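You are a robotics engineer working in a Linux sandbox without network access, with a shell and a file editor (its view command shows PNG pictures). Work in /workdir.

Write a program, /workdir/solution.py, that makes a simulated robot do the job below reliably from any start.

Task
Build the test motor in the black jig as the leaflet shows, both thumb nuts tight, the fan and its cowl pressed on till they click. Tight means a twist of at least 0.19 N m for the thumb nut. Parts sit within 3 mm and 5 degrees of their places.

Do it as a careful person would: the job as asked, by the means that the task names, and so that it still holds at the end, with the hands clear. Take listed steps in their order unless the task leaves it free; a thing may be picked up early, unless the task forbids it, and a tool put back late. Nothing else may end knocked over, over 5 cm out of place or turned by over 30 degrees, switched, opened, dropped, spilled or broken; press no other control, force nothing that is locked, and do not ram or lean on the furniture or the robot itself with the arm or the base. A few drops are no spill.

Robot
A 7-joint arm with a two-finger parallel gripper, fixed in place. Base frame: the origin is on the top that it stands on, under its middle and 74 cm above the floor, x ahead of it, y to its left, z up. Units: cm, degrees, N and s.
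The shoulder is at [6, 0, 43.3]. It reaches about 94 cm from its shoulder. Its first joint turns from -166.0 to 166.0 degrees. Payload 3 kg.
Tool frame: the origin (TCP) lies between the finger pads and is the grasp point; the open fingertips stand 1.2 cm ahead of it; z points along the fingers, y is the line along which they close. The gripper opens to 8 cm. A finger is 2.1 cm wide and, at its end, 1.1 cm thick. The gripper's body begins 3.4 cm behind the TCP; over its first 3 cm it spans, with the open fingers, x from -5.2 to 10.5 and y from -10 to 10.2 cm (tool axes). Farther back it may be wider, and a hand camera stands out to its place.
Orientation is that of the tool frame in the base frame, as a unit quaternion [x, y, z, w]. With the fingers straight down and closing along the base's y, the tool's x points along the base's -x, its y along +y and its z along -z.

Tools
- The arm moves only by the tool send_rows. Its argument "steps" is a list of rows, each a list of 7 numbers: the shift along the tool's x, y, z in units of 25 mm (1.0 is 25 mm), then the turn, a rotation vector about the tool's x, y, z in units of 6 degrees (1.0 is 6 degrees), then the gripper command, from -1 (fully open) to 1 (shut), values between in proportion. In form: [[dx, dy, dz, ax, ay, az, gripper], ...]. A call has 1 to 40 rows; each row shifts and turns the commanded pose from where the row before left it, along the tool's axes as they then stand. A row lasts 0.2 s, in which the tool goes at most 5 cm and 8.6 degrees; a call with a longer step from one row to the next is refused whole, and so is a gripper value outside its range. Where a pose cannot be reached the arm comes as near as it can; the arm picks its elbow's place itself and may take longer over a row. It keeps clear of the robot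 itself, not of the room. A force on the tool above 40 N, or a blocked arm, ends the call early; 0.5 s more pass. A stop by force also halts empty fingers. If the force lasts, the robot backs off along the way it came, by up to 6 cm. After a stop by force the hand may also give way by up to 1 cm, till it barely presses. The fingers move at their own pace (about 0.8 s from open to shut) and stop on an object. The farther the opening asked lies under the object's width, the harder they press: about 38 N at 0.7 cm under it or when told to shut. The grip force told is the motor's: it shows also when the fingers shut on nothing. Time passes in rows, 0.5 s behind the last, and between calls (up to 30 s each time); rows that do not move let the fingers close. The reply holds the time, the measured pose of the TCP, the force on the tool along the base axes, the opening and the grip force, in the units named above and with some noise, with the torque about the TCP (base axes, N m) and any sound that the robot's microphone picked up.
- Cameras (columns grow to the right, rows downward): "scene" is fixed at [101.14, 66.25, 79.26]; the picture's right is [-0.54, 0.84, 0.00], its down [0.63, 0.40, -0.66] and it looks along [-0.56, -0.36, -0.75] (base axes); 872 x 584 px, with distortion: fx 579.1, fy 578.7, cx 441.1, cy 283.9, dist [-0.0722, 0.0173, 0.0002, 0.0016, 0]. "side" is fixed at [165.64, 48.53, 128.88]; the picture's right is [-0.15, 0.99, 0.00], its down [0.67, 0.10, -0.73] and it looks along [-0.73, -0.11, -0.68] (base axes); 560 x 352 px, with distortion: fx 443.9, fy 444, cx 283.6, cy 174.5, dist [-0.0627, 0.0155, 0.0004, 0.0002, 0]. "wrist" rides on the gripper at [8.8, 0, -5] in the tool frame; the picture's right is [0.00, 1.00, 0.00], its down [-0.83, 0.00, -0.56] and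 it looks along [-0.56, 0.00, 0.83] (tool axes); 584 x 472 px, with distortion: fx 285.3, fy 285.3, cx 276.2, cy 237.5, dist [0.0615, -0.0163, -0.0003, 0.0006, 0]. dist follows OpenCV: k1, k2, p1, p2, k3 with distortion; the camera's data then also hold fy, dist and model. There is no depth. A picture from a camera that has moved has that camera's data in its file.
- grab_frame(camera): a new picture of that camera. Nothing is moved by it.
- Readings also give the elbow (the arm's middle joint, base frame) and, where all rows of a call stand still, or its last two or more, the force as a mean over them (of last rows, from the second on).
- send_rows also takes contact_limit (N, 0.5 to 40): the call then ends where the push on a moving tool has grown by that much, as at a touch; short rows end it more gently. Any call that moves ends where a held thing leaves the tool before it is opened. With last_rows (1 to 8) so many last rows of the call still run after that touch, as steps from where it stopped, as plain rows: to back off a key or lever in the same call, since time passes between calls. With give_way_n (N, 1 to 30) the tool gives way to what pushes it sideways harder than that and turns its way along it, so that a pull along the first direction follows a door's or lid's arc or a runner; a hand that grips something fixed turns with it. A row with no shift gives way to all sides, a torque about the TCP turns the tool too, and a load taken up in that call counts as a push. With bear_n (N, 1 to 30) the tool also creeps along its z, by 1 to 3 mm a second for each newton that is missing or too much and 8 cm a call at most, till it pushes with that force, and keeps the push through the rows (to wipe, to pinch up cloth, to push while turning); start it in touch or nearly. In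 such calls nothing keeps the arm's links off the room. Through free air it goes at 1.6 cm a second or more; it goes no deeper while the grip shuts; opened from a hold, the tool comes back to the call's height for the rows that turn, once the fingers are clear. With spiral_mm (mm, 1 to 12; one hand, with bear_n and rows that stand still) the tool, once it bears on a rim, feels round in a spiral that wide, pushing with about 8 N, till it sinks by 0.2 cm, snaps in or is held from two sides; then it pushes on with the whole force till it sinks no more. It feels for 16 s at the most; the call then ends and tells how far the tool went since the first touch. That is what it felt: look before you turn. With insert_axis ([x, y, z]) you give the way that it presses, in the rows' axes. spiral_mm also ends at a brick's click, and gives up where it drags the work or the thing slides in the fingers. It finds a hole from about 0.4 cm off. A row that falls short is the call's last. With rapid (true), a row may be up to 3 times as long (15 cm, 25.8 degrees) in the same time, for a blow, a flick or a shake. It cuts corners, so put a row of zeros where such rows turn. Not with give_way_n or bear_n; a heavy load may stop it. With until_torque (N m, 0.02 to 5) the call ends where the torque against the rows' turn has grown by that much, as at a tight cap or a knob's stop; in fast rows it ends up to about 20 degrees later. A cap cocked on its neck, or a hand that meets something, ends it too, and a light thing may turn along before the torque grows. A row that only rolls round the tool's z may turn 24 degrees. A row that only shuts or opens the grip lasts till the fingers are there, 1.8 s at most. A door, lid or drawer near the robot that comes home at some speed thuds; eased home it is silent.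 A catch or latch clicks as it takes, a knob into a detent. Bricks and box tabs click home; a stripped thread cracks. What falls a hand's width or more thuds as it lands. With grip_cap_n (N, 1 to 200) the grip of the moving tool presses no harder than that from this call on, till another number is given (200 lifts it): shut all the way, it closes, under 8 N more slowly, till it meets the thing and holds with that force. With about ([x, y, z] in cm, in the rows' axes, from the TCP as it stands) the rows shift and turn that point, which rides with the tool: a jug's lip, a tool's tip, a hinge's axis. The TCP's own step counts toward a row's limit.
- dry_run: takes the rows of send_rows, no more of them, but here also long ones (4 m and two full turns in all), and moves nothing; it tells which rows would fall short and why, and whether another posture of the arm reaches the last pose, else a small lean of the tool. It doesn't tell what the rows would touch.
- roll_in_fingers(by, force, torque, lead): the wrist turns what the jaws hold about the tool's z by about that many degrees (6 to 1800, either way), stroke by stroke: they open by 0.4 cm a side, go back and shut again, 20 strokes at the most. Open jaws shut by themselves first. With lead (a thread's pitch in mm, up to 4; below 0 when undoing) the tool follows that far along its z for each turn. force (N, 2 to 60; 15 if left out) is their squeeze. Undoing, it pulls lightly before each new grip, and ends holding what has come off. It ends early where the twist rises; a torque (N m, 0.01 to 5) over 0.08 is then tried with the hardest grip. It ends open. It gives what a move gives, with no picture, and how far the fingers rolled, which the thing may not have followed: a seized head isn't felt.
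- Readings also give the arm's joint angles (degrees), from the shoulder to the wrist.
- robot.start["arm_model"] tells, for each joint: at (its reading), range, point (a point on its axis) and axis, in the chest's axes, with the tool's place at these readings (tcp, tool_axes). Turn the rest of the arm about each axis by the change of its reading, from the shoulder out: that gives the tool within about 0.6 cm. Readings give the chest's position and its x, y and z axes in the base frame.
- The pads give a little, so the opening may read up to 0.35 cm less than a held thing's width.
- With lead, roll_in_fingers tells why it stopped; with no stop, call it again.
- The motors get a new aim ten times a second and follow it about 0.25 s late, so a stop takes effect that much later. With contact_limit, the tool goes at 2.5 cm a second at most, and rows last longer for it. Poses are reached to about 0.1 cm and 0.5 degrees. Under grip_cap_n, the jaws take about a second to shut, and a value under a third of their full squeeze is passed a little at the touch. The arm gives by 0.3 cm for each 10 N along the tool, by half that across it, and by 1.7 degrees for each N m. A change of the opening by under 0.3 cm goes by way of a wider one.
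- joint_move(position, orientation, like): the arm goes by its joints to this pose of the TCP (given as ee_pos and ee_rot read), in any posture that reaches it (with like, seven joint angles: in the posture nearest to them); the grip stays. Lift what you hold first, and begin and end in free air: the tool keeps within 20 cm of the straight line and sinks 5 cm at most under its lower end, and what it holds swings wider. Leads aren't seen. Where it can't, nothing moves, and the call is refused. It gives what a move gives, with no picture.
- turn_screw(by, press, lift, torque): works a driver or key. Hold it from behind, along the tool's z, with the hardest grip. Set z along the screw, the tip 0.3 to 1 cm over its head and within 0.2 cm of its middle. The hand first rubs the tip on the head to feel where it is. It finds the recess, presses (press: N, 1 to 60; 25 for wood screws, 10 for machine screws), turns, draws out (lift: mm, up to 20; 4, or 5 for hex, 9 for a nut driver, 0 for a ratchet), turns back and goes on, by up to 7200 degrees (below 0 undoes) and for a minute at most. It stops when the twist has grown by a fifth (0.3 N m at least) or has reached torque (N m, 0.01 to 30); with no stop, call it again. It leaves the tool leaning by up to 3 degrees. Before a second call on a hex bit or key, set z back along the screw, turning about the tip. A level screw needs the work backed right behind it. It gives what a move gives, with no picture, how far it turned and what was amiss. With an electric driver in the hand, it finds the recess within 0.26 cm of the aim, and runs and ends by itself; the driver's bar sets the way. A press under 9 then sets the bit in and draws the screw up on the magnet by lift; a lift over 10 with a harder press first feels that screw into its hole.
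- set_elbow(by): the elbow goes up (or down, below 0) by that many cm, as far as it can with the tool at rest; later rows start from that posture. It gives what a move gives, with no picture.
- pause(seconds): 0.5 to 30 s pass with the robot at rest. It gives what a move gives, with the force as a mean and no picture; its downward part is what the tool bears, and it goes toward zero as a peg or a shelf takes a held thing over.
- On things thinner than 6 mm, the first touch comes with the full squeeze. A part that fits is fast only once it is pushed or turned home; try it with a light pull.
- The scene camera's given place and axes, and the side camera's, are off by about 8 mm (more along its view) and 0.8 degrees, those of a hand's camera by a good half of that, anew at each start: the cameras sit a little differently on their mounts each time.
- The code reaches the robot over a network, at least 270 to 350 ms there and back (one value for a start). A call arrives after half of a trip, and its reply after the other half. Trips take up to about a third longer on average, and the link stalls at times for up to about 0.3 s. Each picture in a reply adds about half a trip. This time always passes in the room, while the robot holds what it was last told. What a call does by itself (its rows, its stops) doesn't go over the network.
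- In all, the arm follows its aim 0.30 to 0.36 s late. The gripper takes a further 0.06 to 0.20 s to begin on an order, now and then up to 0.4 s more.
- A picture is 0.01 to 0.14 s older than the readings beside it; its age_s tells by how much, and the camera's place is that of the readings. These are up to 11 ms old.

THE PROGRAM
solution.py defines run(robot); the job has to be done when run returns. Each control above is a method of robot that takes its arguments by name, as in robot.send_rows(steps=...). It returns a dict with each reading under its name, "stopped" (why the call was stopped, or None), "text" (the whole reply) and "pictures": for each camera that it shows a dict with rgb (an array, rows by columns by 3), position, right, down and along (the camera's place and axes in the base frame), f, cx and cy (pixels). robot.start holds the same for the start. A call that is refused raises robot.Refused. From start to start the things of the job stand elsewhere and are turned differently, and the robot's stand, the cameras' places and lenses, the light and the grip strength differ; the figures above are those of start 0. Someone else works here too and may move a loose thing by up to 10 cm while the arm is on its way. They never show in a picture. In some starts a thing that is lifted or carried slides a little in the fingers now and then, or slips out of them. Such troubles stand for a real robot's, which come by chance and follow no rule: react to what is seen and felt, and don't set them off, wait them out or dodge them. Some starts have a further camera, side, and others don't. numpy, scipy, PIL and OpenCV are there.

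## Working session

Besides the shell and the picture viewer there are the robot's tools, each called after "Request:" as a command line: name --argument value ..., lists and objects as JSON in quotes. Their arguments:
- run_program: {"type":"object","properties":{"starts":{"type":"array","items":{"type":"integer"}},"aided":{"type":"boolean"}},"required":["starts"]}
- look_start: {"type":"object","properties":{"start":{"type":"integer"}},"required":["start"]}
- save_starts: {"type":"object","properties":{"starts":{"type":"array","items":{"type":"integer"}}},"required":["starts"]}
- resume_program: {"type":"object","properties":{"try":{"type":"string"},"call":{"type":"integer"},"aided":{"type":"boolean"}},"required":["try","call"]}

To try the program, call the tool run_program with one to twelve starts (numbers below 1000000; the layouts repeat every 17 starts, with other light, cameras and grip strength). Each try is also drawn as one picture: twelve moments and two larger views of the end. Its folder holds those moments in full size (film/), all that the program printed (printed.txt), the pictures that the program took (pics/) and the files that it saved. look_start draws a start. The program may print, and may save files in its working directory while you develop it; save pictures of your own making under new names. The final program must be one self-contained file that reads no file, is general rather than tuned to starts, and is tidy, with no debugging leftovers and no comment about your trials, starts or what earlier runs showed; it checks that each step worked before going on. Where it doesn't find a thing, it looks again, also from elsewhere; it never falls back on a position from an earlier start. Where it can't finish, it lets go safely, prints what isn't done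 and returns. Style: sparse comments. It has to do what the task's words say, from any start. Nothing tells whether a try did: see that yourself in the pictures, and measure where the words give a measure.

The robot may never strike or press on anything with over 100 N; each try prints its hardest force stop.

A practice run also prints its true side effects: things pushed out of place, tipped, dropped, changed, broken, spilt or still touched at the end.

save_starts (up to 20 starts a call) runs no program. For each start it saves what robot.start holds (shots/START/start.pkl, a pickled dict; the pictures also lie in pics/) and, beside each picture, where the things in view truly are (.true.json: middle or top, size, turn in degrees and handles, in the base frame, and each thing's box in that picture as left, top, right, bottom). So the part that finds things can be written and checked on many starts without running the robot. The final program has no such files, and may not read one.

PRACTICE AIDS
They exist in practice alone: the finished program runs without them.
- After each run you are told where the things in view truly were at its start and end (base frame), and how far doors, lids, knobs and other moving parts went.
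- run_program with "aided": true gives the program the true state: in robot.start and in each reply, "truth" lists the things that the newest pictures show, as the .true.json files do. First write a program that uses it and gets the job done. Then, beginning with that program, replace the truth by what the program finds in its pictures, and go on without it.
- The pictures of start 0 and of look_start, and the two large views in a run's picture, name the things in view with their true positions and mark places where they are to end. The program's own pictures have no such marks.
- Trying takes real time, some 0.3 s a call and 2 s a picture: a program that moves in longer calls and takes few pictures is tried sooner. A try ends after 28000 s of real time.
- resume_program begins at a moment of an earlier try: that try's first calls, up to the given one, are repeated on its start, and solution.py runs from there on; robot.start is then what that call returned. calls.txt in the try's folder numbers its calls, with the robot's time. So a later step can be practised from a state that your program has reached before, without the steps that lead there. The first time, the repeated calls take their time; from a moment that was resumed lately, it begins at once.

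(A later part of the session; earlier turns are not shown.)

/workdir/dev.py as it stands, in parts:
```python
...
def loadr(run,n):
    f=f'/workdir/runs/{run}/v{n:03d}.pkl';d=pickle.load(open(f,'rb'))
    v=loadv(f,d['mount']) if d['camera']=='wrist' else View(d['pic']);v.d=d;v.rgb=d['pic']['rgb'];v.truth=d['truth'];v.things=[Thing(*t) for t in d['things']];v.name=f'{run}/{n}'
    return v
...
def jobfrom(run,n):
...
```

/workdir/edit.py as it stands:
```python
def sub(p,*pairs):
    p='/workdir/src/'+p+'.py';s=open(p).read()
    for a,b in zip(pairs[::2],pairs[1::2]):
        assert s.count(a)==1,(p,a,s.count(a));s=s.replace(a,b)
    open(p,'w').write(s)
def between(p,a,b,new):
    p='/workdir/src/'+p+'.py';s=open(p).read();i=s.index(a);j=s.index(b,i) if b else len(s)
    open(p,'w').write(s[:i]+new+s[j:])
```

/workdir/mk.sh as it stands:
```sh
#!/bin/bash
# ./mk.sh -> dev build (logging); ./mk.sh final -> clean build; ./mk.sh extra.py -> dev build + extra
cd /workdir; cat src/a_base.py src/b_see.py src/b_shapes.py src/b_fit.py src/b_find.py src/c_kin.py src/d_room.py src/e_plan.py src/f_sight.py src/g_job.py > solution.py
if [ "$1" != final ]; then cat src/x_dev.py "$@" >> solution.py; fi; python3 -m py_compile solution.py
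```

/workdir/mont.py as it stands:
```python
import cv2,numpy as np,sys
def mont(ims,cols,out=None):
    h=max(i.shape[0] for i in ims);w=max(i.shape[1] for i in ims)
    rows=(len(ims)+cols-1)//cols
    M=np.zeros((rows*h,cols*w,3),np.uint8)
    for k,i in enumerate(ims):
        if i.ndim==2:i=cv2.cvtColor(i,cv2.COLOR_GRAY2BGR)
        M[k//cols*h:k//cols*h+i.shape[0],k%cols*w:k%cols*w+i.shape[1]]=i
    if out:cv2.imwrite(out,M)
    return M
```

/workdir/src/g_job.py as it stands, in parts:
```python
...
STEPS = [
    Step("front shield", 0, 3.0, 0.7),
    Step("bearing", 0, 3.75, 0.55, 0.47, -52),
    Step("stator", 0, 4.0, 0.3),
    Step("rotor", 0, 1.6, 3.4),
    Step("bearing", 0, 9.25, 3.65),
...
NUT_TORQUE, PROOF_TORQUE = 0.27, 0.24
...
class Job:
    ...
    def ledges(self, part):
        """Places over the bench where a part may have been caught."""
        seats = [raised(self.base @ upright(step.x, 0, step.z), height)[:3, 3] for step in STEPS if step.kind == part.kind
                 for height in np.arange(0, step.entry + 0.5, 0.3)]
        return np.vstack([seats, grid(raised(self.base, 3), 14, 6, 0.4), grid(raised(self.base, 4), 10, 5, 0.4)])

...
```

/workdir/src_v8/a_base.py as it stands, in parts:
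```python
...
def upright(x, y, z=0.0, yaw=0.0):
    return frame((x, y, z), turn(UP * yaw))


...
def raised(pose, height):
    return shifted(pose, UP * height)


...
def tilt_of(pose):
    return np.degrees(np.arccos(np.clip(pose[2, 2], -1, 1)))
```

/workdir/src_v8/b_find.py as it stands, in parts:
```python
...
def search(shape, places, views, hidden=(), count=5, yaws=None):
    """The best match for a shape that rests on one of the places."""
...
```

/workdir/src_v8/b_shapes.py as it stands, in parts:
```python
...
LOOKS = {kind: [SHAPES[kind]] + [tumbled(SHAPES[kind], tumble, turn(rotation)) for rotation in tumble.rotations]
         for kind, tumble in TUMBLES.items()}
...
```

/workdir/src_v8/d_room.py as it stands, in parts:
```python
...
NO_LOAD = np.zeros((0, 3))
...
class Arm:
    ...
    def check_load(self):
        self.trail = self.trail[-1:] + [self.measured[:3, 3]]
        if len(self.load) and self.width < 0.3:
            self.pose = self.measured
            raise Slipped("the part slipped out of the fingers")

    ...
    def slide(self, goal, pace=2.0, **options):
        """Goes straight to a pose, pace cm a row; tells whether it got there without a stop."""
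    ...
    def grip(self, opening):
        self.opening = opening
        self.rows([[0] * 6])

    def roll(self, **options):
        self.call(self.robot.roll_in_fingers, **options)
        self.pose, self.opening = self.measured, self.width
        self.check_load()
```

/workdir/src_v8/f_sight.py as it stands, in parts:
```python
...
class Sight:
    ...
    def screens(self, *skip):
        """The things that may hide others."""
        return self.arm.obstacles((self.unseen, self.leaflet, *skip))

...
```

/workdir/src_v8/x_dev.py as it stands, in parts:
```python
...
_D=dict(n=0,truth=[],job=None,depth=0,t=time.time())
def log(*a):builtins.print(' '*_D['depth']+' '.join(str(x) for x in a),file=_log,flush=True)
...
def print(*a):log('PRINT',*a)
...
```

```bash
cd /workdir; cat src/c_kin.py; cat src/f_sight.py
```

```text
# ---------------------------------------------------------------- arm geometry

def dot(a, b):
    return (a * b).sum(-1)


def swing(axis, angle, v):
    """Turns vectors about an axis by angles in radians."""
    cos, sin = np.cos(angle)[..., None], np.sin(angle)[..., None]
    return v * cos + np.cross(axis, v) * sin + axis * dot(axis, v)[..., None] * (1 - cos)


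def angle_about(axis, v, goal):
    return np.arctan2(dot(axis, np.cross(v, goal)), dot(v, goal) - dot(axis, v) * dot(axis, goal))


def two_turns(first, second, v, goal, branch):
    """Angles about two square axes, the second applied first, that bring v to goal; nan where none do."""
    a, b = dot(first, goal), dot(second, v)
    rest = dot(v, v) - a * a - b * b
    side = branch * np.sqrt(np.where(rest > 0, rest, np.nan))
    middle = a[..., None] * first + b[..., None] * second + side[..., None] * np.cross(first, second)
    return angle_about(first, middle, goal), angle_about(second, v, middle)


class Kinematics:
    def __init__(self, start):
        model, chest = start["arm_model"], vec(*start["chest position"])
        self.at = vec(*model["at"])
        self.low, self.high = np.array(model["range"], float).T
        self.points = np.array(model["point"]) + chest
        self.axes = np.array(model["axis"]) / norm(model["axis"])[:, None]
        self.tool = frame(model["tcp"] + chest, turn(rotvec(np.array(model["tool_axes"]).T)))
        self.shoulder = self.points[0]

    def forward(self, joints):
        """Tool poses, joint points and joint axes for rows of joint angles."""
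        pose = np.tile(np.eye(4), (len(joints), 1, 1))
        points, axes = [], []
        for point, axis, angle in zip(self.points, self.axes, (joints - self.at).T):
            points.append(pose[:, :3, :3] @ point + pose[:, :3, 3])
            axes.append(pose[:, :3, :3] @ axis)
            step = np.tile(np.eye(4), (len(joints), 1, 1))
            step[:, :3, :3] = turn(angle[:, None] * axis)
            step[:, :3, 3] = point - step[:, :3, :3] @ point
            pose = pose @ step
        return pose @ self.tool, np.stack(points, 1), np.stack(axes, 1)

    def postures(self, pose):
        """Rows of all joint angles that reach a pose, in steps of the last joint."""
        axes, points = self.axes, self.points
        shoulder, elbow, wrist = points[0], points[3], points[4]
        move = pose @ inverse(self.tool)
        last = np.radians(np.arange(self.low[6] + 4, self.high[6] - 4, 1.5) - self.at[6])
        seen = points[6] + swing(axes[6], last, carry(inverse(move), shoulder[None]) - points[6]) - wrist
        upper, fore = (v - axes[3] * dot(axes[3], v) for v in (shoulder - elbow, wrist - elbow))
        cos = (dot(upper, upper) + dot(fore, fore) - dot(seen, seen)) / (2 * norm(upper) * norm(fore))
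        inner = angle_about(axes[3], fore, upper)
        bend = inner - np.sign(inner) * np.arccos(np.where(abs(cos) < 0.999, cos, np.nan))
        branches = vec((1, 1), (1, -1), (-1, 1), (-1, -1)).T[..., None]
        roll, pitch = two_turns(axes[4], axes[5], seen,
                                elbow + swing(axes[3], -bend, shoulder - elbow) - wrist, branches[0])

        def by_shoulder(v):
            for axis, angle in zip(axes[3:], (bend, roll, pitch, last)):
                v = swing(axis, -angle, v)
            return v @ move[:3, :3].T

        base, lift = two_turns(axes[0], axes[1], axes[2] + 0 * seen, by_shoulder(axes[2]), branches[1])
        swivel = angle_about(axes[2], axes[1], swing(axes[1], -lift, swing(axes[0], -base, by_shoulder(axes[1]))))
        joints = np.stack(np.broadcast_arrays(base, lift, swivel, bend, roll, pitch, last), -1).reshape(-1, 7)
        middle = (self.low + self.high) / 2
        joints = middle + wrap(np.degrees(joints[np.isfinite(joints).all(1)]) + self.at - middle)
        return joints[((joints > self.low + 3) & (joints < self.high - 3)).all(1) & (abs(joints[:, [2, 4]]) < 110).all(1)]

    def solve(self, pose, near=None):
        """The easiest posture for a pose, or the one nearest to given angles; None if there is none."""
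        joints = self.postures(pose)
        if not len(joints):
            return None
        room = np.minimum(joints - self.low, self.high - joints)
        cost = (np.maximum(15 - room, 0) ** 2).sum(1) * 10
        if near is None:
            cost += joints[:, 2] ** 2 + 0.15 * joints[:, 4] ** 2
        else:
            cost += ((joints - near) ** 2).sum(1)
        return joints[cost.argmin()]


def shell(low, high, step=1.0):
    """Points on the faces of a box."""
    ticks = [np.linspace(a, b, int(np.ceil(abs(b - a) / step)) + 1) for a, b in zip(low, high)]
    grid = np.stack(np.meshgrid(*ticks), -1).reshape(-1, 3)
    return grid[(np.isclose(grid, low) | np.isclose(grid, high)).any(1)]


def balls(points, radius=0.0):
    return np.c_[points, np.full(len(points), radius)]


def hand_balls():
    """The gripper's body with its camera and flange, as centres and radii in the tool frame."""
    round_part = np.r_[np.linspace((0, -5.8, -7.7), (0, 6.2, -7.0), 9), np.linspace((-1.1, -4.5, -9.3), (-1.1, 5, -9.3), 6)]
    box = shell((-3.15, -10.1, -10), (3.15, 10.25, -3.4), 1.3)
    box = box[norm(box[:, None] - round_part).min(1) > 4.6]
    fittings = [shell((-5.25, -1.7, -8), (-3.5, 1.7, -4.45), 1.8), shell((7.5, -1.4, -8.5), (10.6, 1.4, -5.1), 1.7)]
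    return np.vstack([balls(round_part, 4.75), balls(np.vstack([box, *fittings])),
                      vec((5.8, 0, -8.2, 0.7), (0, 0, -13, 5), (0, 0, -18, 5.5), (0, 0, -24, 6), (-4.2, -4.2, -12.7, 3.8))])


HAND = hand_balls()


def finger_points(opening):
    finger = np.vstack([shell((-1.05, 0, -0.4), (1.05, 1.1, 1.2), 1.1), shell((-1.05, 0, -3.4), (1.05, 2.3, -0.4), 1.2)])
    finger[:, 1] += opening / 2
    return np.vstack([finger, finger * (1, -1, 1)])


def link_balls(points, axes):
    """Centres and radii of balls that cover the wrist, the forearm and the elbow."""
    elbow, wrist, knuckle = points[:, 3], points[:, 4], points[:, 6] - 10.7 * axes[:, 6]
    centres = [wrist, wrist + 7 * axes[:, 5], (wrist + knuckle) / 2, wrist - 10 * axes[:, 4] + 6 * axes[:, 5],
               wrist - 19 * axes[:, 4], wrist - 28 * axes[:, 4], elbow]
    return np.stack(centres, 1), vec(6.5, 6.5, 6.5, 6, 7, 7.5, 10)


# ---------------------------------------------------------------- looking

SEARCH_ORDER = ["housing", "stator", "bearing", "nut", "rear shield", "front shield", "cowl", "block", "fan", "rotor"]
# Merits of a match: worth a closer look, enough after that, enough among known things, and enough in any case.
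HINT, FAIR, GOOD, CLEAR = 0.04, 0.13, 0.2, 0.3


class Sight:
    """Finds things with the cameras and keeps their poses up to date."""

    def __init__(self, arm):
        self.arm, self.things = arm, arm.things
        self.mount = inverse(arm.measured) @ View(arm.robot.start["pictures"]["wrist"]).pose
        self.bench = None
        self.unseen = Thing("unseen")
        self.leaflet = Thing("leaflet room")
        self.jig = [Thing("jig"), Thing("jig fittings")]
        self.stand = Thing("stand", np.eye(4))
        self.things += [self.stand, *self.jig, self.leaflet, self.unseen]

    def snap(self, camera="wrist"):
        view = View(self.arm.robot.grab_frame(camera=camera)["pictures"][camera])
        if camera == "wrist":
            view.hand, view.pose = self.arm.pose, self.arm.pose @ self.mount
            for finger in np.split(finger_points(self.arm.width), 2):
                pixels = view.project(carry(view.hand, np.vstack([finger, finger - 2 * UP])))
                cv2.fillConvexPoly(view.free, cv2.convexHull(pixels.astype(np.int32)), 0)
            view.free = cv2.erode(view.free, np.ones((9, 9)))
        return view

    def screens(self, *skip):
        """The things that may hide others."""
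        return self.arm.obstacles((self.unseen, self.leaflet, *skip))

    def look_at(self, point, distance, yaw=None, lean=-15, spread=90):
        """A picture of a point from about that distance and direction; None if the arm cannot get there."""
        yaw = heading(point) if yaw is None else yaw
        changes = [(turned, leant, farther) for turned in range(-spread, spread + 1, 15)
                   for leant in (0, 12, -12, 25, -25, 40) for farther in (0, 5)]
        refusals = 0
        for turned, leant, farther in sorted(changes, key=lambda c: abs(c[0]) / 2 + abs(c[1]) + 4 * c[2]):
            pose = hand_at(point, yaw + turned, lean + leant)
            pose = shifted(pose, -pose[:3, :3] @ (self.mount[:3, 2] * (distance + farther) + self.mount[:3, 3]))
            joints = self.arm.posture(pose)
            if joints is not None and joints[3] < MOST_FOLDED and self.arm.clearance(joints)[0] > 1.5 and refusals < 3:
                try:
                    self.arm.travel(pose, joints)
                    return self.snap()
                except Slipped:
                    raise
                except Failed:
                    refusals += 1
        return None

    def place_bench(self, pose):
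        self.bench = self.arm.bench = self.unseen.pose = self.jig[0].pose = self.jig[1].pose = pose

    def find_bench(self):
        """Finds the jig, the leaflet behind it and the wall; gives the leaflet's pose against the jig's."""
        cameras = [name for name in ("scene", "side") if name in self.arm.robot.start["pictures"]]
        for aside in (0, 0, 25, -50):
            if aside:
                self.arm.jump(upright(0, 0, 0, aside) @ raised(self.arm.pose, max(42 - self.arm.pose[2, 3], 0)))
            for view in map(self.snap, cameras):
                merit, jig, _ = best_match(search(SHAPES["jig"], grid(upright(40, 0), 70, 130, 0.6), [view], count=1,
                                                  yaws=(yaw, yaw + 10)) for yaw in range(0, 180, 20))
                if merit < 0.22:
                    continue
                bench = max((jig, jig @ upright(0, 0, 0, 180)),
                            key=lambda pose: view.colour("mat", view.project(grid(pose @ upright(0, 23), 80, 6, 1))).mean())
                merit, leaflet, _ = search(SHAPES["leaflet"], grid(bench @ upright(0, 27), 60, 22, 0.7), [view], count=3,
                                           yaws=heading(bench[:3, 0]) + np.arange(-20, 21, 4))
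                if merit > 0.08:
                    self.place_bench(bench)
                    self.leaflet.pose = shifted(leaflet, -2 * bench[:3, 1])
                    self.things.append(Thing("wall", bench))
                    return inverse(bench) @ leaflet
        raise Failed("the jig and the leaflet were not found")

    def survey(self):
        outwards = np.sign(self.bench[:3, 0] @ self.bench[:3, 3])
        out = heading(self.bench[:3, 0] * outwards)
        stops = [(0, -3, 0), (20, -3, 0), (36, -3, 0), (36, 15, 0), (20, 15, 0), (0, 15, 0),
                 (-12, 15, 180), (-28, 15, 180), (-28, -3, 180), (-12, -3, 180)]
        views = [self.look_at(carry(self.bench, vec((along * outwards, across, 0)))[0], 36, out + turned, -12)
                 for along, across, turned in stops]
        return [view for view in views if view]

    def under_stand(self):
        views = [self.look_at(vec(x, y, 0), 34, yaw, 22) for x, y, yaw in ((13, 0, 180), (12, 12, 215), (8, 17, 255))]
        return [view for view in views if view]

    def calibrate(self, views):
        """Measures the jig's pose and the hand camera's place on its mount together."""
        shape, fittings = self.jig[0].shape, self.jig[1]
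        corners = shell((-7.5, -3.5, 3), (7.5, 3.5, 3), 7.5)
        seen = []
        for view in views:
            if view.shows(view.project(carry(self.bench, corners))).mean() > 0.8:
                merit, pose, _ = search(shape, grid(self.bench, 9, 9, 0.4), [view], count=1,
                                        yaws=heading(self.bench[:3, 0]) + np.arange(-8, 9, 4))
                if merit > 0.05:
                    fittings.pose = pose
                    pose, support, _ = fit(shape, pose, [view], (0.5, 0.5, 0.5, 1, 1, 2), [fittings], (6, 4, 3, 2))
                    if support > 0.3:
                        seen.append((view, view.project(carry(pose, corners))))
        if len(seen) < 4:
            raise Failed("the hand camera did not see the jig often enough")

        def misses(x):
            points = carry(self.bench @ upright(x[0], x[1], 0, x[2]), corners)
            return np.ravel([view.project(points, view.hand @ nudged(self.mount, x[3:])) - pixels for view, pixels in seen])

        x = least_squares(misses, np.zeros(9), loss="soft_l1").x
        self.place_bench(self.bench @ upright(x[0], x[1], 0, x[2]))
        self.mount = nudged(self.mount, x[3:])
        for view in views:
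            view.pose = view.hand @ self.mount
        pose, _, change = fit(shape, self.bench, views, (1, 1, 0, 0, 0, 2), [fittings], (3, 2, 1.5, 1.5),
                              mount_slack=(0.4, 0.4, 0.4, 0.6, 0.6, 0.6))
        self.place_bench(pose)
        self.mount = self.mount @ change

    def align_fingertips(self, views):
        """Swings the camera's place about the far point that the jig has fixed, till the fingertips show where they are."""
        views = [copy(view) for view in views]
        for view in views:
            view.pose, view.free = self.mount, np.ones_like(view.free)
        tips, support, _ = fit(SHAPES["open fingertips"], np.eye(4), views, (0, 0, 0.25, 0.8, 0.8, 0), (), (12, 4, 2, 1.5),
                               rest=inverse(self.mount @ frame(28 * UP)))
        if support > 0.55:
            self.mount = inverse(tips) @ self.mount

    def explore(self):
        """Finds the fixtures and all parts."""
        leaflet = self.find_bench()
        views = self.survey()
        out = heading(self.bench[:3, 3])
        for turned, lean in (110, -10), (55, -35), (0, 10), (-55, -35), (-110, -10), (180, -30):
            views += filter(None, [self.look_at(self.bench[:3, 3] + 3 * UP, 22, out + turned, lean, 30)])
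        self.calibrate(views)
        self.align_fingertips(views)
        rough = self.bench @ leaflet
        fine, support, _ = fit(SHAPES["leaflet"], rough, views, (2, 2, 0, 0, 0, 3), self.screens(), (20, 10, 3, 2))
        self.leaflet.pose = fine if support > 0.55 else shifted(rough, -1.5 * self.bench[:3, 1])
        for more, least in product((list, self.under_stand), (CLEAR, GOOD)):
            views += more() if self.missing() and least == CLEAR else []
            for thing in self.missing():
                match = self.match(thing, [thing.shape], [self.mat()], views)
                thing.pose = match.pose if match.merit > least else None
        for thing in self.missing():
            self.hunt(thing, [thing.shape], [self.mat()], views)
        self.unseen.pose = None

    def mat(self):
        """The places on the mat that nothing takes up."""
        places = grid(self.bench @ upright(0, 7), 108, 48, 0.4)
        screens = self.screens()
        places = places[(gaps(screens, places + 0.7 * UP, 1.0) > 0.6) & (gaps([self.leaflet], places) > -1.5)]
        return places[gaps([other for other in screens if other.kind == "rotor"], places + 5 * UP, 1.0) > 0.6]

    def missing(self):
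        things = [thing for thing in self.things if thing.pose is None and thing.kind in SEARCH_ORDER]
        return sorted(things, key=lambda thing: SEARCH_ORDER.index(thing.kind))

    def match(self, thing, looks, regions, views):
        return best_match(search(look, places, views, self.screens(thing)) for look in looks for places in regions)

    def examine(self, thing, looks, regions, point, views):
        """The best match round a point in closer pictures, also for a thing that has come to rest on another."""
        screens = self.screens(thing)
        views = facing(self.look_round(point, 22) + views, point, [self.stand])[:3]
        resting = self.match(thing, looks, [places[norm(places[:, :2] - point[:2]) < 7] for places in regions], views)
        if 0 < resting.merit < 1.5 * CLEAR:
            resting = best_match([resting, loosened(resting, views, screens, False)])
        if resting.merit > CLEAR * (1 if resting.shape is looks[0] else 1.4) or len(looks) == 1:
            return resting
        places = np.vstack([grid(frame((*point[:2], height)), 11, 11, 0.5) for height in np.arange(0, 4.1, 0.8)])
        matches = [search(look, places, views, screens) for look in looks]
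        propped = best_match(loosened(match, views, screens, True) for match in [resting, *matches] if match.merit > 0)
        return propped if propped.merit > 1.2 * resting.merit + 0.03 else resting

    def hunt(self, thing, looks, regions, views):
        """Follows up the best matches for a thing; tells whether it was found."""
        for _ in range(3):
            match = self.match(thing, looks, regions, views)
            if match.merit < HINT:
                break
            point = carry(match.pose, match.shape.middle[None])[0]
            if match.merit < CLEAR or match.shape is not looks[0]:
                match = self.examine(thing, looks, regions, point, views)
            if match.merit > FAIR:
                thing.pose, thing.shape = match.pose, match.shape
                return True
            regions = [places[norm(places[:, :2] - point[:2]) > 5] for places in regions]
        return False

    def recognise(self, part, view):
        """How well a view shows a part near its last pose, and the pose that it shows."""
        screens, spin = self.screens(part), 6 * bool(part.shape.period)
        pose, support = (refit if spin else fit)(part.shape, part.pose, [view], (0.6, 0.6, 0, 0, 0, spin), screens,
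                                                 (16, 3, 2, 1.5))[:2]
        return support * max(likeness(part.shape, pose[None], [view])[0], 0.3 * (not part.standing)), pose

    def in_view(self, part, view):
        points = carry(part.pose, part.shape.spots[0][1])
        return view.shows(view.project(points)).mean() > 0.8 and behind(self.screens(part), view.eye, points).mean() < 0.3

    def review(self, view, target):
        """Checks the loose parts in a view and finds those that were moved; tells whether all had stayed."""
        doubted = []
        for part in self.screens() if view else ():
            if part.loose and norm(part.middle - view.eye) < 42 and self.in_view(part, view):
                merit, pose = self.recognise(part, view)
                if merit < 1.5 * HINT:
                    doubted.append((part, part.middle))
                elif part is target:
                    part.pose = pose
        for part, middle in doubted:
            self.find_again(part, [middle])
        return all(norm(part.middle - middle) < 0.5 for part, middle in doubted)

    def find_again(self, part, trail, ledges=NO_LOAD):
        """Looks for a part from two sides along a trail, then all over the bench and under the stand."""
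        part.pose = None
        self.arm.rise()
        self.unseen.pose = self.bench
        try:
            spots = np.linspace(trail[0], trail[-1], int(norm(trail[-1] - trail[0]) / 18) + 1) * (1, 1, 0)
            views = [view for spot in spots for view in self.look_round(spot, 34)]
            for more, farthest in (list, 16), (self.survey, np.inf), (self.under_stand, np.inf):
                views += more()
                regions = [places[norm(places[:, None, :2] - spots[:, :2]).min(1) < farthest] for places in (self.mat(), ledges)]
                if self.hunt(part, LOOKS[part.kind], regions, views):
                    return
        finally:
            self.unseen.pose = None
        raise Failed(f"the {part.kind} was not found")

    def look_round(self, point, distance):
        """Pictures of a point from two sides; from low down if it lies under the stand."""
        if behind([self.stand], point + 30 * UP, point[None])[0]:
            views = [self.look_at(point, 32, heading(vec(-10, 0, 0) - point) + turned, 25, 15) for turned in (-20, 20)]
        else:
            views = [self.look_at(point, distance, heading(point) + turned, -15) for turned in (-50, 50)]
        return [view for view in views if view]

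    def in_hand(self, part, held):
        """The part's pose in the fingers, which let it slide and turn between them only, and the fit's support."""
        view, spin, screens = self.snap(), 6 * bool(part.shape.period), self.screens(part)
        stayed = fit(part.shape, view.hand @ held, [view], (0.3, 0.03, 0.3, 0, 0, spin), screens, (8, 4, 3, 2), rest=held)[:2]
        slid = refit(part.shape, view.hand @ held, [view], (0.5, 0.03, 0.6, 0.3, 6, spin), screens, (24, 10, 4, 3, 2), held)
        doubt = min(1.3 + 0.015 * (180 - tilt_of(held)), 2)  # a part that is held aslant shows its tilt poorly
        pose, support = slid if slid[1] > doubt * stayed[1] else stayed
        seen = inverse(view.hand) @ pose
        ray, shift = self.mount[:3, 3] / norm(self.mount[:3, 3]), (seen @ inverse(held))[:3, 3]
        unsure = ray * (ray @ shift) * (norm(np.cross(ray, shift)) < 0.15)
        return shifted(seen, -vec(unsure[0], shift[1], unsure[2])), support

    def in_seat(self, part, views):
        """Where a part that was just put in shows, measured against the jig; None if it does not show."""
        jig, spin = self.jig[0], 3 * bool(part.shape.period)
        for view in views:
            fit(jig.shape, jig.pose, [view], np.zeros(6), self.screens(jig), (4, 3, 2),
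                mount_slack=(0.1, 0.1, 0.1, 0.4, 0.4, 0.4))
        pose, support, _ = fit(part.shape, part.pose, views, (0.4, 0.4, 0.4, 3, 3, spin), self.screens(part), (16, 4, 3, 2))
        return raised(pose, max(part.pose[2, 3] - pose[2, 3], 0)) if support > 0.3 else None


def offset(shape, pose, other, depth=np.inf):
    """How far a part's edges, to a depth under its top, lie apart in two poses, but for turns that its shape allows."""
    change, points = inverse(other) @ pose, shape.lines[shape.lines[:, 2] > shape.height - depth, :3]
    yaw = heading(change[:3, 0])
    change = change @ upright(0, 0, 0, (wrap(yaw, shape.period) if shape.period else 0) - yaw)
    return np.percentile(norm(carry(change, points) - points), 90)
```

```bash
cd /workdir; cat > /tmp/hook9.py <<'EOF'
_H=dict(n=0,a=False,b=False)
_tighten=Job.tighten
def _empty(arm):
    load,arm.load=arm.load,NO_LOAD
    arm.grip(4.5);arm.slide(raised(arm.pose,3),1.0);arm.grip(0)
    arm.load=load
def _t(self,reach,seat):
    _H['n']+=1
    if _H['n']==2 and not _H['b']:
        _H['b']=True
        log('HOOK b')
        self.arm.roll(by=720, lead=1, torque=NUT_TORQUE, force=25)
        _empty(self.arm)
        self.arm.check_load()
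    return _tighten(self,reach,seat)
Job.tighten=_t
_roll=Arm.roll
def _r(self,**k):
    _roll(self,**k)
    if not _H['a'] and k.get('by')==1800:
        _H['a']=True
        log('HOOK a')
        _empty(self)
        self.check_load()
Arm.roll=_r
_D['stop']='fan'
EOF
./mk.sh /tmp/hook9.py; cat lg.sh summ.sh
```

```text
#!/bin/bash
# lg.sh RUN FROMCALL TOCALL
awk -v a=$2 -v b=$3 '{if(match($0,/#[0-9]+/))c=substr($0,RSTART+1,RLENGTH-1)+0} c>=a&&c<=b' runs/$1/log.txt | grep -v "search v\|recognise\|!! [a-z_]* Failed\|!! [a-z_]* Slipped\|examine\|bring_out\|^ *\[set_down\|^ *\[find_ag\|w [0-9.]* *stops so\|stopped in row\|roll_in\|fit sup\|\[inspect\|\[fetch" | sed 's/ stops so far.*//; s/change(tool)//; s/ [0-9]*s real//; s/  */ /g; s/foot \[[^]]*\]//' | cut -c1-150
#!/bin/bash
# one line per start: inserts, troubles
for d in runs/$1_start*; do echo -n "${d#runs/}: "; grep -h "insert\|PRINT\|\[find_again\|\[unscrew\|\[rake\|thud\|crack\|refused j\|END\|Traceback" $d/log.txt | sed 's/ off .*//; s/ *insert True height / /; s/ *insert False height / F/; s/.*refused j.*/R/; s/.*\(thud\|crack\).*/\1/; s/\[find_again\] #/?/; s/PRINT Trying again://; s/ *[0-9]*s real//; s/  */ /g' | tr '\n' ';' | cut -c1-${2:-600}; echo; done
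```

Request:
run_program --starts '[1,6]' --aided true

```text
start 1: the program ran to its end; ended at 1053 s after 434 calls; force stops 0; side effects: none; picture: runs/044_start1/film.png
truly, at the start (base frame, cm): front end shield middle [44.8, 24.9, 4.7], turned 11.0 degrees; ball bearing middle [77.1, 9.7, 0.6], turned 117.0 degrees; wound stator middle [83.5, 28.5, 2.5], turned -19.0 degrees; motor rotor middle [33.3, 7.4, 5.7], turned -26.0 degrees; ball bearing middle [66.2, 28.1, 0.6], turned 92.0 degrees; housing ring middle [86.1, 12.8, 3.1], turned 167.0 degrees; rear end shield middle [62.3, 5.6, 0.8], turned 12.0 degrees; thumb nut middle [23.0, 6.8, 1.5], turned 12.0 degrees; thumb nut middle [34.4, 13.5, 1.5], turned 173.0 degrees; cooling fan middle [17.0, 0.6, 1.0], turned -121.0 degrees; fan cowl middle [29.5, 26.4, 1.5], turned -95.0 degrees; leaflet middle [67.3, -16.5, 13.3], turned 170.0 degrees
truly, at the end (base frame, cm): front end shield middle [49.9, 16.0, 7.7], turned 0.0 degrees; ball bearing middle [49.9, 16.1, 9.8], turned 156.0 degrees; wound stator middle [49.9, 16.1, 6.5], turned 151.0 degrees; motor rotor middle [49.9, 16.1, 7.3], turned -27.0 degrees; ball bearing middle [49.9, 16.1, 4.4], turned 94.0 degrees; housing ring middle [49.9, 16.1, 7.1], turned 96.0 degrees; rear end shield middle [49.9, 16.1, 10.7], turned 0.0 degrees; thumb nut middle [45.3, 16.0, 12.7], turned -27.0 degrees; thumb nut middle [54.5, 16.1, 13.1], turned 150.0 degrees; cooling fan middle [64.0, 21.9, 1.0], turned -30.0 degrees; fan cowl middle [29.5, 26.4, 1.5], turned -95.0 degrees; leaflet middle [67.3, -16.5, 13.3], turned 170.0 degrees

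start 6: the program ran to its end; ended at 1110 s after 379 calls; force stops 0; side effects: none; picture: runs/044_start6/film.png
truly, at the start (base frame, cm): front end shield middle [42.8, 14.8, 4.7], turned -133.0 degrees; ball bearing middle [37.7, -14.1, 0.6], turned -66.0 degrees; wound stator middle [27.5, -3.7, 2.5], turned 9.0 degrees; motor rotor middle [74.3, 8.9, 5.7], turned -15.0 degrees; ball bearing middle [49.1, -7.9, 0.6], turned 14.0 degrees; housing ring middle [31.3, 6.9, 3.1], turned -176.0 degrees; rear end shield middle [70.6, 19.4, 0.8], turned 132.0 degrees; thumb nut middle [63.5, -5.6, 1.5], turned -151.0 degrees; thumb nut middle [59.5, 3.0, 1.5], turned 23.0 degrees; cooling fan middle [72.2, -11.0, 1.0], turned -105.0 degrees; fan cowl middle [86.0, 7.9, 1.5], turned -28.0 degrees; leaflet middle [29.1, 36.9, 13.3], turned -8.0 degrees; magnifying glass middle [71.0, 35.0, 0.9], turned -15.0 degrees
truly, at the end (base frame, cm): front end shield middle [45.0, -1.0, 7.7], turned 180.0 degrees; ball bearing middle [45.0, -1.0, 4.4], turned -105.0 degrees; wound stator middle [44.9, -1.0, 6.5], turned -70.0 degrees; motor rotor middle [45.0, -1.0, 7.3], turned -24.0 degrees; ball bearing middle [45.0, -1.0, 9.8], turned -104.0 degrees; housing ring middle [44.9, -1.0, 7.1], turned 125.0 degrees; rear end shield middle [45.0, -1.0, 10.7], turned 0.0 degrees; thumb nut middle [49.6, -1.0, 12.7], turned 153.0 degrees; thumb nut middle [40.4, -1.0, 12.7], turned 159.0 degrees; cooling fan middle [72.2, -11.0, 1.0], turned -105.0 degrees; fan cowl middle [39.1, 13.0, 1.5], turned -149.0 degrees; leaflet middle [29.1, 36.9, 13.3], turned -8.0 degrees; magnifying glass middle [71.0, 35.0, 0.9], turned -15.0 degrees
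```

```bash
cd /workdir; for s in 1 6; do echo == $s; awk '/\[tighten/{p=1} p' runs/044_start$s/log.txt | grep -v "search v\|recognise" | cut -c1-260 | head -90; done
```

```text
== 1
 [tighten] #319   505s real
  #320 690s roll_in_fingers 1800 1 0.27 25 [45.34 15.93 14.26] F [-0.6  0.  -0.2] T -0.02 J [-21.  31.  15. 120.] w 3.75  fingers rolled: 1030.0 strokes: 7
  HOOK a
  #328 714s send_rows 0.24 [45.43 16.07 13.63] F [-1.5 -1.6  0.1] T 0.03 J [-18.  30.  13.  26.] w 2.41 
  #329 781s roll_in_fingers 1800 1 0.27 25 [45.39 16.01 13.46] F [-0.3 -0.2 -0.6] T 0.04 J [-27.  40.  16. 119.] w 3.82  fingers rolled: 1000.0 strokes: 7
  #333 818s roll_in_fingers 1800 1 0.27 25 [45.32 16.13 13.76] F [ 0.3 -0.7  0. ] T 0.02 J [-4.  7. 11.  2.] w 3.8 the twist at the wrist rose to the torque asked for fingers rolled: 173.0 strokes: 4
  #338 825s send_rows 0.24 [45.51 16.05 13.96] F [ 0.5 -1.9  0.8] T -0.1 J [-5.  8. 12.  6.] w 2.39 stopped in row 3: the torque grew by the amount asked
  in_hand v83 sup 0.56 change(tool) [-0.03  0.   -0.05] [ 0. -0.  0.] w 2.39 est yaw 10 tilt 0 true-est [-0.13  0.04 -0.03] foot [11.2, 14.2] tilt 0 yaw -28.0
[fetch] #341 nut   758s real
 [pick] #341 nut [34.49 13.54  0.  ] yaw 0.0 tilt 0.0 any False
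  take (0, 2.7, 2.5) (0, 0, 0, 1.5) gap 1.81
 pick True w 2.41 lean 0
[mount] #351 nut  768s real
 in_hand v86 sup 0.60 change(tool) [0.01 0.   0.02] [ 0. -0.  0.] w 2.41 est yaw 10 tilt 0 true-est [-0.08 -0.04  0.07] foot [15.3, 18.4] tilt 0 yaw 153.0
 #358 858s send_rows 4 [54.73 16.09 14.53] F [-0.4  0.4 -0.2] w 2.4 stopped in row 7: 
 insert True height 0.61 off [0.12 0.04]
 HOOK b
 #359 912s roll_in_fingers 720 1 0.27 25 [54.57 15.87 14.2 ] F [ 0.4 -0.1  0.2] T -0.01 J [ 2. -3. 20. 11.] w 3.82  fingers rolled: 720.0 strokes: 6
 !! mount Slipped the part slipped out of the fingers
PRINT Trying again: the part slipped out of the fingers.
[find_again] #363 nut
find_again [45.35 16.09 11.5 ] yaw 0.0 tilt 0.0 true-est [ 0.05 -0.09 -0.29] foot [11.2, 14.2] tilt 0 yaw -28.0
[fetch] #367 nut   846s real
 [pick] #367 nut [45.35 16.09 11.5 ] yaw 0.0 tilt 0.0 any False
  take (0, 2.7, 2.5) (0, 0, 0, 1.5) gap 0.78
  #376 944s send_rows 8 [45.39 15.94 14.09] F [-0.9 -0.5 -0.4] w 2.33 stopped in row 2: 
  !! pick Failed the nut is stuck
 !! fetch Failed the nut is stuck
PRINT Trying again: the nut is stuck.
[fetch] #378 nut   861s real
 [pick] #378 nut [45.35 16.09 11.39] yaw 140.0 tilt 0.0 any False
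  take (0, 2.7, 2.5) (0, 0, 0, 1.5) gap 0.78
  #387 964s send_rows 8 [45.35 16.11 14.13] F [-0.8  0.7  0.5] w 2.38 stopped in row 2: 
  !! pick Failed the nut is stuck
 !! fetch Failed the nut is stuck
PRINT Trying again: the nut is stuck.
[fetch] #389 nut   878s real
 [pick] #389 nut [45.35 16.09 11.43] yaw 140.0 tilt 0.0 any False
  take (0, 2.7, 2.5) (0, 0, 0, 1.5) gap 0.78
  #398 985s send_rows 8 [45.31 16.02 14.13] F [-1.8 -0.8  0.3] w 2.35 stopped in row 2: 
  !! pick Failed the nut is stuck
 !! fetch Failed the nut is stuck
PRINT Trying again: the nut is stuck.
[fetch] #400 nut   894s real
 [pick] #400 nut [45.35 16.09 11.43] yaw 140.0 tilt 0.0 any False
  take (0, 2.7, 2.5) (0, 0, 0, 1.5) gap 0.78
  #409 1006s send_rows 8 [45.25 15.9  14.2 ] F [-1.   0.3  0.2] w 2.33 stopped in row 2: 
  !! pick Failed the nut is stuck
 !! fetch Failed the nut is stuck
PRINT Trying again: the nut is stuck.
[fetch] #411 nut   910s real
 [pick] #411 nut [45.35 16.09 11.5 ] yaw 140.0 tilt 0.0 any False
  take (0, 2.7, 2.5) (0, 0, 0, 1.5) gap 0.78
  #420 1026s send_rows 8 [45.26 15.99 14.14] F [-1.7 -1.2  0.9] w 2.37 stopped in row 2: 
  !! pick Failed the nut is stuck
 !! fetch Failed the nut is stuck
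PRINT Trying again: the nut is stuck.
[fetch] #422 nut   926s real
 [pick] #422 nut [45.35 16.09 11.44] yaw 140.0 tilt 0.0 any False
  take (0, 2.7, 2.5) (0, 0, 0, 1.5) gap 0.78
  #431 1046s send_rows 8 [45.37 16.06 14.22] F [0.1 0.2 0.3] w 2.33 stopped in row 2: 
  !! pick Failed the nut is stuck
 !! fetch Failed the nut is stuck
PRINT Not done: nut, fan, cowl (the nut is stuck).
END 434 calls 943s real
== 6
 [tighten] #313   515s real
  #314 712s roll_in_fingers 1800 1 0.27 25 [49.56 -0.96 14.06] F [-0.1  0.3 -0.1] T 0.03 J [-31.  42.  19. 118.] w 3.76  fingers rolled: 1060.0 strokes: 7
  HOOK a
  #322 738s send_rows 0.24 [49.44 -0.93 13.87] F [ 0.3 -0.3 -2.3] T 0.01 J [-20.  30.  15.   2.] w 2.4 
  #323 807s roll_in_fingers 1800 1 0.27 25 [49.63 -0.99 13.64] F [ 0.5 -0.6  0. ] T -0.01 J [-31.  44.  18. 112.] w 3.82  fingers rolled: 1020.0 strokes: 7
  #327 845s roll_in_fingers 1800 1 0.27 25 [49.54 -1.01 13.98] F [ 0.6 -0.5  0.1] T 0.01 J [-7. 11. 12.  4.] w 3.91 the twist at the wrist rose to the torque asked for fingers rolled: 182.0 strokes: 4
  #332 853s send_rows 0.24 [49.8  -1.   13.91] F [-0.3 -0.7  0.4] T -0.12 J [ -3.   5.  13. -14.] w 2.4 stopped in row 3: the torque grew by the amount asked
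  in_hand v80 sup 0.60 change(tool) [0.02 0.   0.04] [ 0.  0. -0.] w 2.4 est yaw 10 tilt 0 true-est [-0.02  0.02  0.05] foot [11.2, 14.2] tilt 0 yaw 153.0
[fetch] #335 nut   765s real
 [pick] #335 nut [59.53  3.    0.  ] yaw 0.0 tilt 0.0 any False
  take (0, 2.7, 2.5) (0, 0, 0, 1.5) gap 1.99
 pick True w 2.45 lean 0
[mount] #346 nut  776s real
 in_hand v83 sup 0.64 change(tool) [-0.06  0.   -0.1 ] [ 0. -0.  0.] w 2.45 est yaw 10 tilt 0 true-est [-0.11 -0.05  0.05] foot [15.5, 18.5] tilt 0 yaw -17.0
 #353 889s send_rows 4 [40.3  -0.93 14.27] F [ 1.4 -0.7 -3. ] w 2.45 stopped in row 7: 
 insert True height 0.47 off [-0.09  0.05]
 HOOK b
 #354 944s roll_in_fingers 720 1 0.27 25 [40.28 -0.87 14.42] F [0.  0.5 0.6] T -0.01 J [ -1.   1.   5. -12.] w 3.85  fingers rolled: 720.0 strokes: 6
 !! mount Slipped the part slipped out of the fingers
PRINT Trying again: the part slipped out of the fingers.
[find_again] #358 nut
find_again [40.52 -1.2  11.2 ] yaw 0.0 tilt 0.0 true-est [-0.22  0.2   0.41] foot [11.6, 14.6] tilt 0 yaw -16.0
take (0, 2.7, 2.5) (0, 0, 0, 1.5) gap 1.63
[tighten] #365   858s real
 #366 1035s roll_in_fingers 1800 1 0.27 25 [40.39 -0.95 13.65] F [-0.8 -0.4  0.1] T -0.02 J [-20.  53.   7. 109.] w 3.82  fingers rolled: 1060.0 strokes: 7
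 #370 1096s roll_in_fingers 1800 1 0.27 25 [40.27 -1.01 13.45] F [ 0.6 -0.3 -0.3] T 0.02 J [  1.  -2.   2. -19.] w 3.8 the twist at the wrist rose to the torque asked for fingers rolled: 567.0 strokes: 6
 #375 1103s send_rows 0.24 [40.5  -0.92 13.78] F [-0.5 -0.8  0.5] T -0.16 J [ -0.   2.   3. -12.] w 2.44 stopped in row 3: the torque grew by the amount asked
 in_hand v86 sup 0.60 change(tool) [ 0.02 -0.    0.03] [0. 0. 0.] w 2.44 est yaw -0 tilt 0 true-est [-0.03 -0.03  0.04] foot [11.2, 14.2] tilt 0 yaw 159.0
PRINT Not done: fan, cowl (stopped for development).
END 379 calls 1038s real
```

```bash
cd /workdir; export OMP_NUM_THREADS=1 OPENBLAS_NUM_THREADS=1; python3 - <<'EOF'
from edit import sub
sub('g_job','''        seats = [raised(self.base @ upright(step.x, 0, step.z), height)[:3, 3] for step in STEPS if step.kind == part.kind
                 for height in np.arange(0, step.entry + 0.5, 0.3)]''','''        seats = [raised(self.base @ upright(step.x, 0, step.z), height)[:3, 3] for step in STEPS[len(self.motor):]
                 if step.kind == part.kind for height in np.arange(0, step.entry + 0.5, 0.3)]''')
EOF
cat dev.py; ls runs/044_start1 | grep state; grep -n "search v\|examine" runs/044_start1/log.txt | tail
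```

```text
import pickle,glob,json,time,os
for _f in ('a_base','b_see','b_shapes','b_fit','b_find','c_kin','d_room','e_plan','f_sight','g_job'):exec(open(f'/workdir/src/{_f}.py').read())
from mont import mont
np.set_printoptions(precision=3,suppress=True,linewidth=170)
NOM=frame((8.6,0,-5.07),np.array([[0,1,0],[-.8266,0,-.5628],[-.5628,0,.8266]]).T)
def nudge(T,x):return T@frame(x[:3],turn(x[3:6]))
def loadv(f,mount=NOM):
    d=pickle.load(open(f,'rb'));v=View(d['pic']);v.rgb=d['pic']['rgb'];v.hand=d['pose'];v.given=v.pose;v.pose=v.hand@mount;v.truth=d.get('truth');v.name=os.path.basename(f)[:-4]
    for s in(1,-1):
        F=finger_points(d['w']);F=F[F[:,1]*s>0];F=np.vstack([F,F-(0,0,2)])
        cv2.fillConvexPoly(v.free,cv2.convexHull(v.project(carry(v.hand,F)).astype(np.int32)),0)
    v.free=cv2.erode(v.free,np.ones((13,13)))
    return v
def over(v,P,size=420,c=None,r=None):
    u=v.project(P)
    if c is None: c=(u.max(0)+u.min(0))/2;r=(u.max(0)-u.min(0)).max()/2*1.15
    s=size/2/r
    im=cv2.warpAffine(np.ascontiguousarray(v.rgb[...,::-1]),np.array([[-s,0,size/2+s*c[0]],[0,-s,size/2+s*c[1]]]),(size,size),flags=cv2.INTER_CUBIC)
    im=(255*(im/255)**.7).astype(np.uint8)
    for w in (c-u)*s+size/2: cv2.circle(im,(int(w[0]*16),int(w[1]*16)),14,(255,0,255),-1,cv2.LINE_AA,4)
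    return im

def rundir(s):return glob.glob(f'/workdir/runs/01[67]_start{s}')[0]
def truth(s):return json.load(open(f'/workdir/shots/{s}/pics/000_scene.true.json'))['things']
NAMES=['front shield','bearing','stator','rotor','bearing','housing','rear shield','nut','nut','fan','cowl']
LAY=[s for s in range(17) if s!=15]
def bench(s,J):
    c=np.array([t['centre'] for t in truth(s)[:11]]);return J@upright(0,0,0,180*(carry(inverse(J),c)[:,1].mean()<0))

LONG={'front shield':'front end shield','bearing':'ball bearing','stator':'wound stator','rotor':'motor rotor','housing':'housing ring','rear shield':'rear end shield','nut':'thumb nut','fan':'cooling fan','cowl':'fan cowl'}
def loadr(run,n):
    f=f'/workdir/runs/{run}/v{n:03d}.pkl';d=pickle.load(open(f,'rb'))
    v=loadv(f,d['mount']) if d['camera']=='wrist' else View(d['pic']);v.d=d;v.rgb=d['pic']['rgb'];v.truth=d['truth'];v.things=[Thing(*t) for t in d['things']];v.name=f'{run}/{n}'
    return v
def truepose(v,kind,near):
    t=min([t for t in v.truth if t['name']==LONG[kind]],key=lambda t:norm(vec(*t['centre'])-near))
    return upright(*t['centre'][:2],(t['foot_top_z'][0]+t['centre'][2]-SHAPES[kind].height/2)/2,t['yaw'])
def outl(v,kind,P,size=420,**k):
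    S=SHAPES[kind];return over(v,carry(P,S.outline(carry(inverse(P),v.eye[None])[0])[:,:3]),size,**k)
def jobfrom(run,n):
    import geo
    v=loadr(run,n)
    class R:pass
    r=R();r.start={**geo.start(0),**pickle.load(open('/workdir/armstart.pkl','rb'))}
    j=Job(r);a=j.arm;a.things[:]=v.things;j.parts=v.things[:11];B=[t for t in v.things if t.kind=='jig'][0].pose
    j.sight.jig=[t for t in v.things if t.kind.startswith('jig')];j.sight.unseen=[t for t in v.things if t.kind=='unseen'][0];j.sight.leaflet=[t for t in v.things if t.kind=='leaflet room'][0]
    j.sight.stand=[t for t in v.things if t.kind=='stand'][0];j.base=j.sight.bench=a.bench=B;j.sight.mount=v.d['mount'];a.pose=a.measured=v.d['pose'];a.joints=v.d.get('joints',a.posture(a.pose));a.width=v.d['w']
    j.motor=sorted([p for p in j.parts if not p.loose],key=lambda p:p.kind!='front shield')
    if v.d['held']:j.part=[p for p in j.parts if p.pose is None][0];j.taken=v.d['held'][1];j.hold(j.taken);j.width=a.width
    return j,v
state137.pkl
state166.pkl
state192.pkl
state235.pkl
state272.pkl
state302.pkl
state341.pkl
state38.pkl
state67.pkl
state94.pkl
69:   search v44 merit 0.53 [34.49 13.54  0.  ] yaw 0.0 tilt 0.0
70:   search v44 merit 0.20 [33.87 11.97  0.78] yaw 61.3 tilt 78.0
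71:   search v44 merit 0.38 [34.79 13.45  2.97] yaw 180.0 tilt 180.0
198: search v88 merit 0.04 [57.08 23.63  0.  ] yaw 0.0 tilt 0.0
199: search v88 merit 0.36 [45.35 16.09 11.5 ] yaw 0.0 tilt 0.0
200: search v88 merit 0.15 [55.94 14.98  3.78] yaw 106.6 tilt 78.0
201: search v88 merit 0.18 [54.55 15.9  15.67] yaw 180.0 tilt 180.0
```

```bash
cd /workdir; export OMP_NUM_THREADS=1 OPENBLAS_NUM_THREADS=1; cat > t86.py <<'EOF'
from dev import *
for run,ns in (('044_start1',(87,88)),('044_start6',(84,85))):
    j,v=jobfrom(run,ns[-1])
    views=[loadr(run,n) for n in ns]
    part=[p for p in j.parts if p.pose is None][0]
    print(run,part.kind,len(j.motor))
    L=j.ledges(part)
    for look in LOOKS['nut']:
        m=search(look,L,views,j.sight.screens(part));print(' ',round(m.merit,2),m.pose[:3,3],round(tilt_of(m.pose)))
    print([ (t['centre']) for t in v.truth if t['name']=='thumb nut'])
EOF
time python3 t86.py
```

```text
044_start1 nut 8
  0.33 [54.688 15.792 11.2  ] 0
  0.11 [46.379 14.428  3.783] 78
  0.19 [54.549 15.913 15.67 ] 180
[[45.4, 16.0, 12.7], [54.6, 16.0, 13.1]]
044_start6 nut 8
  0.6 [40.381 -1.018 11.5  ] 0
  0.15 [48.656  0.946  3.783] 78
  0.11 [40.871 -0.981 14.77 ] 180
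[[49.5, -1.0, 12.7], [40.3, -1.0, 13.1]]
real	0m3.619s
user	0m3.311s
sys	0m0.181s
```

```bash
cd /workdir; ./mk.sh final; awk 'length>130' solution.py | wc -l; wc -l solution.py; grep -n "open(\|pickle\|truth\|log(" solution.py; python3 -m pyflakes solution.py 2>/dev/null; rm -rf src_v9; cp -r src src_v9; md5sum solution.py
```

```text
0
1966 solution.py
149:        red, green, blue = np.moveaxis(np.log(self.smooth + 6), -1, 0)
0bae5ef58bff0712f896fab53cd27320  solution.py
```

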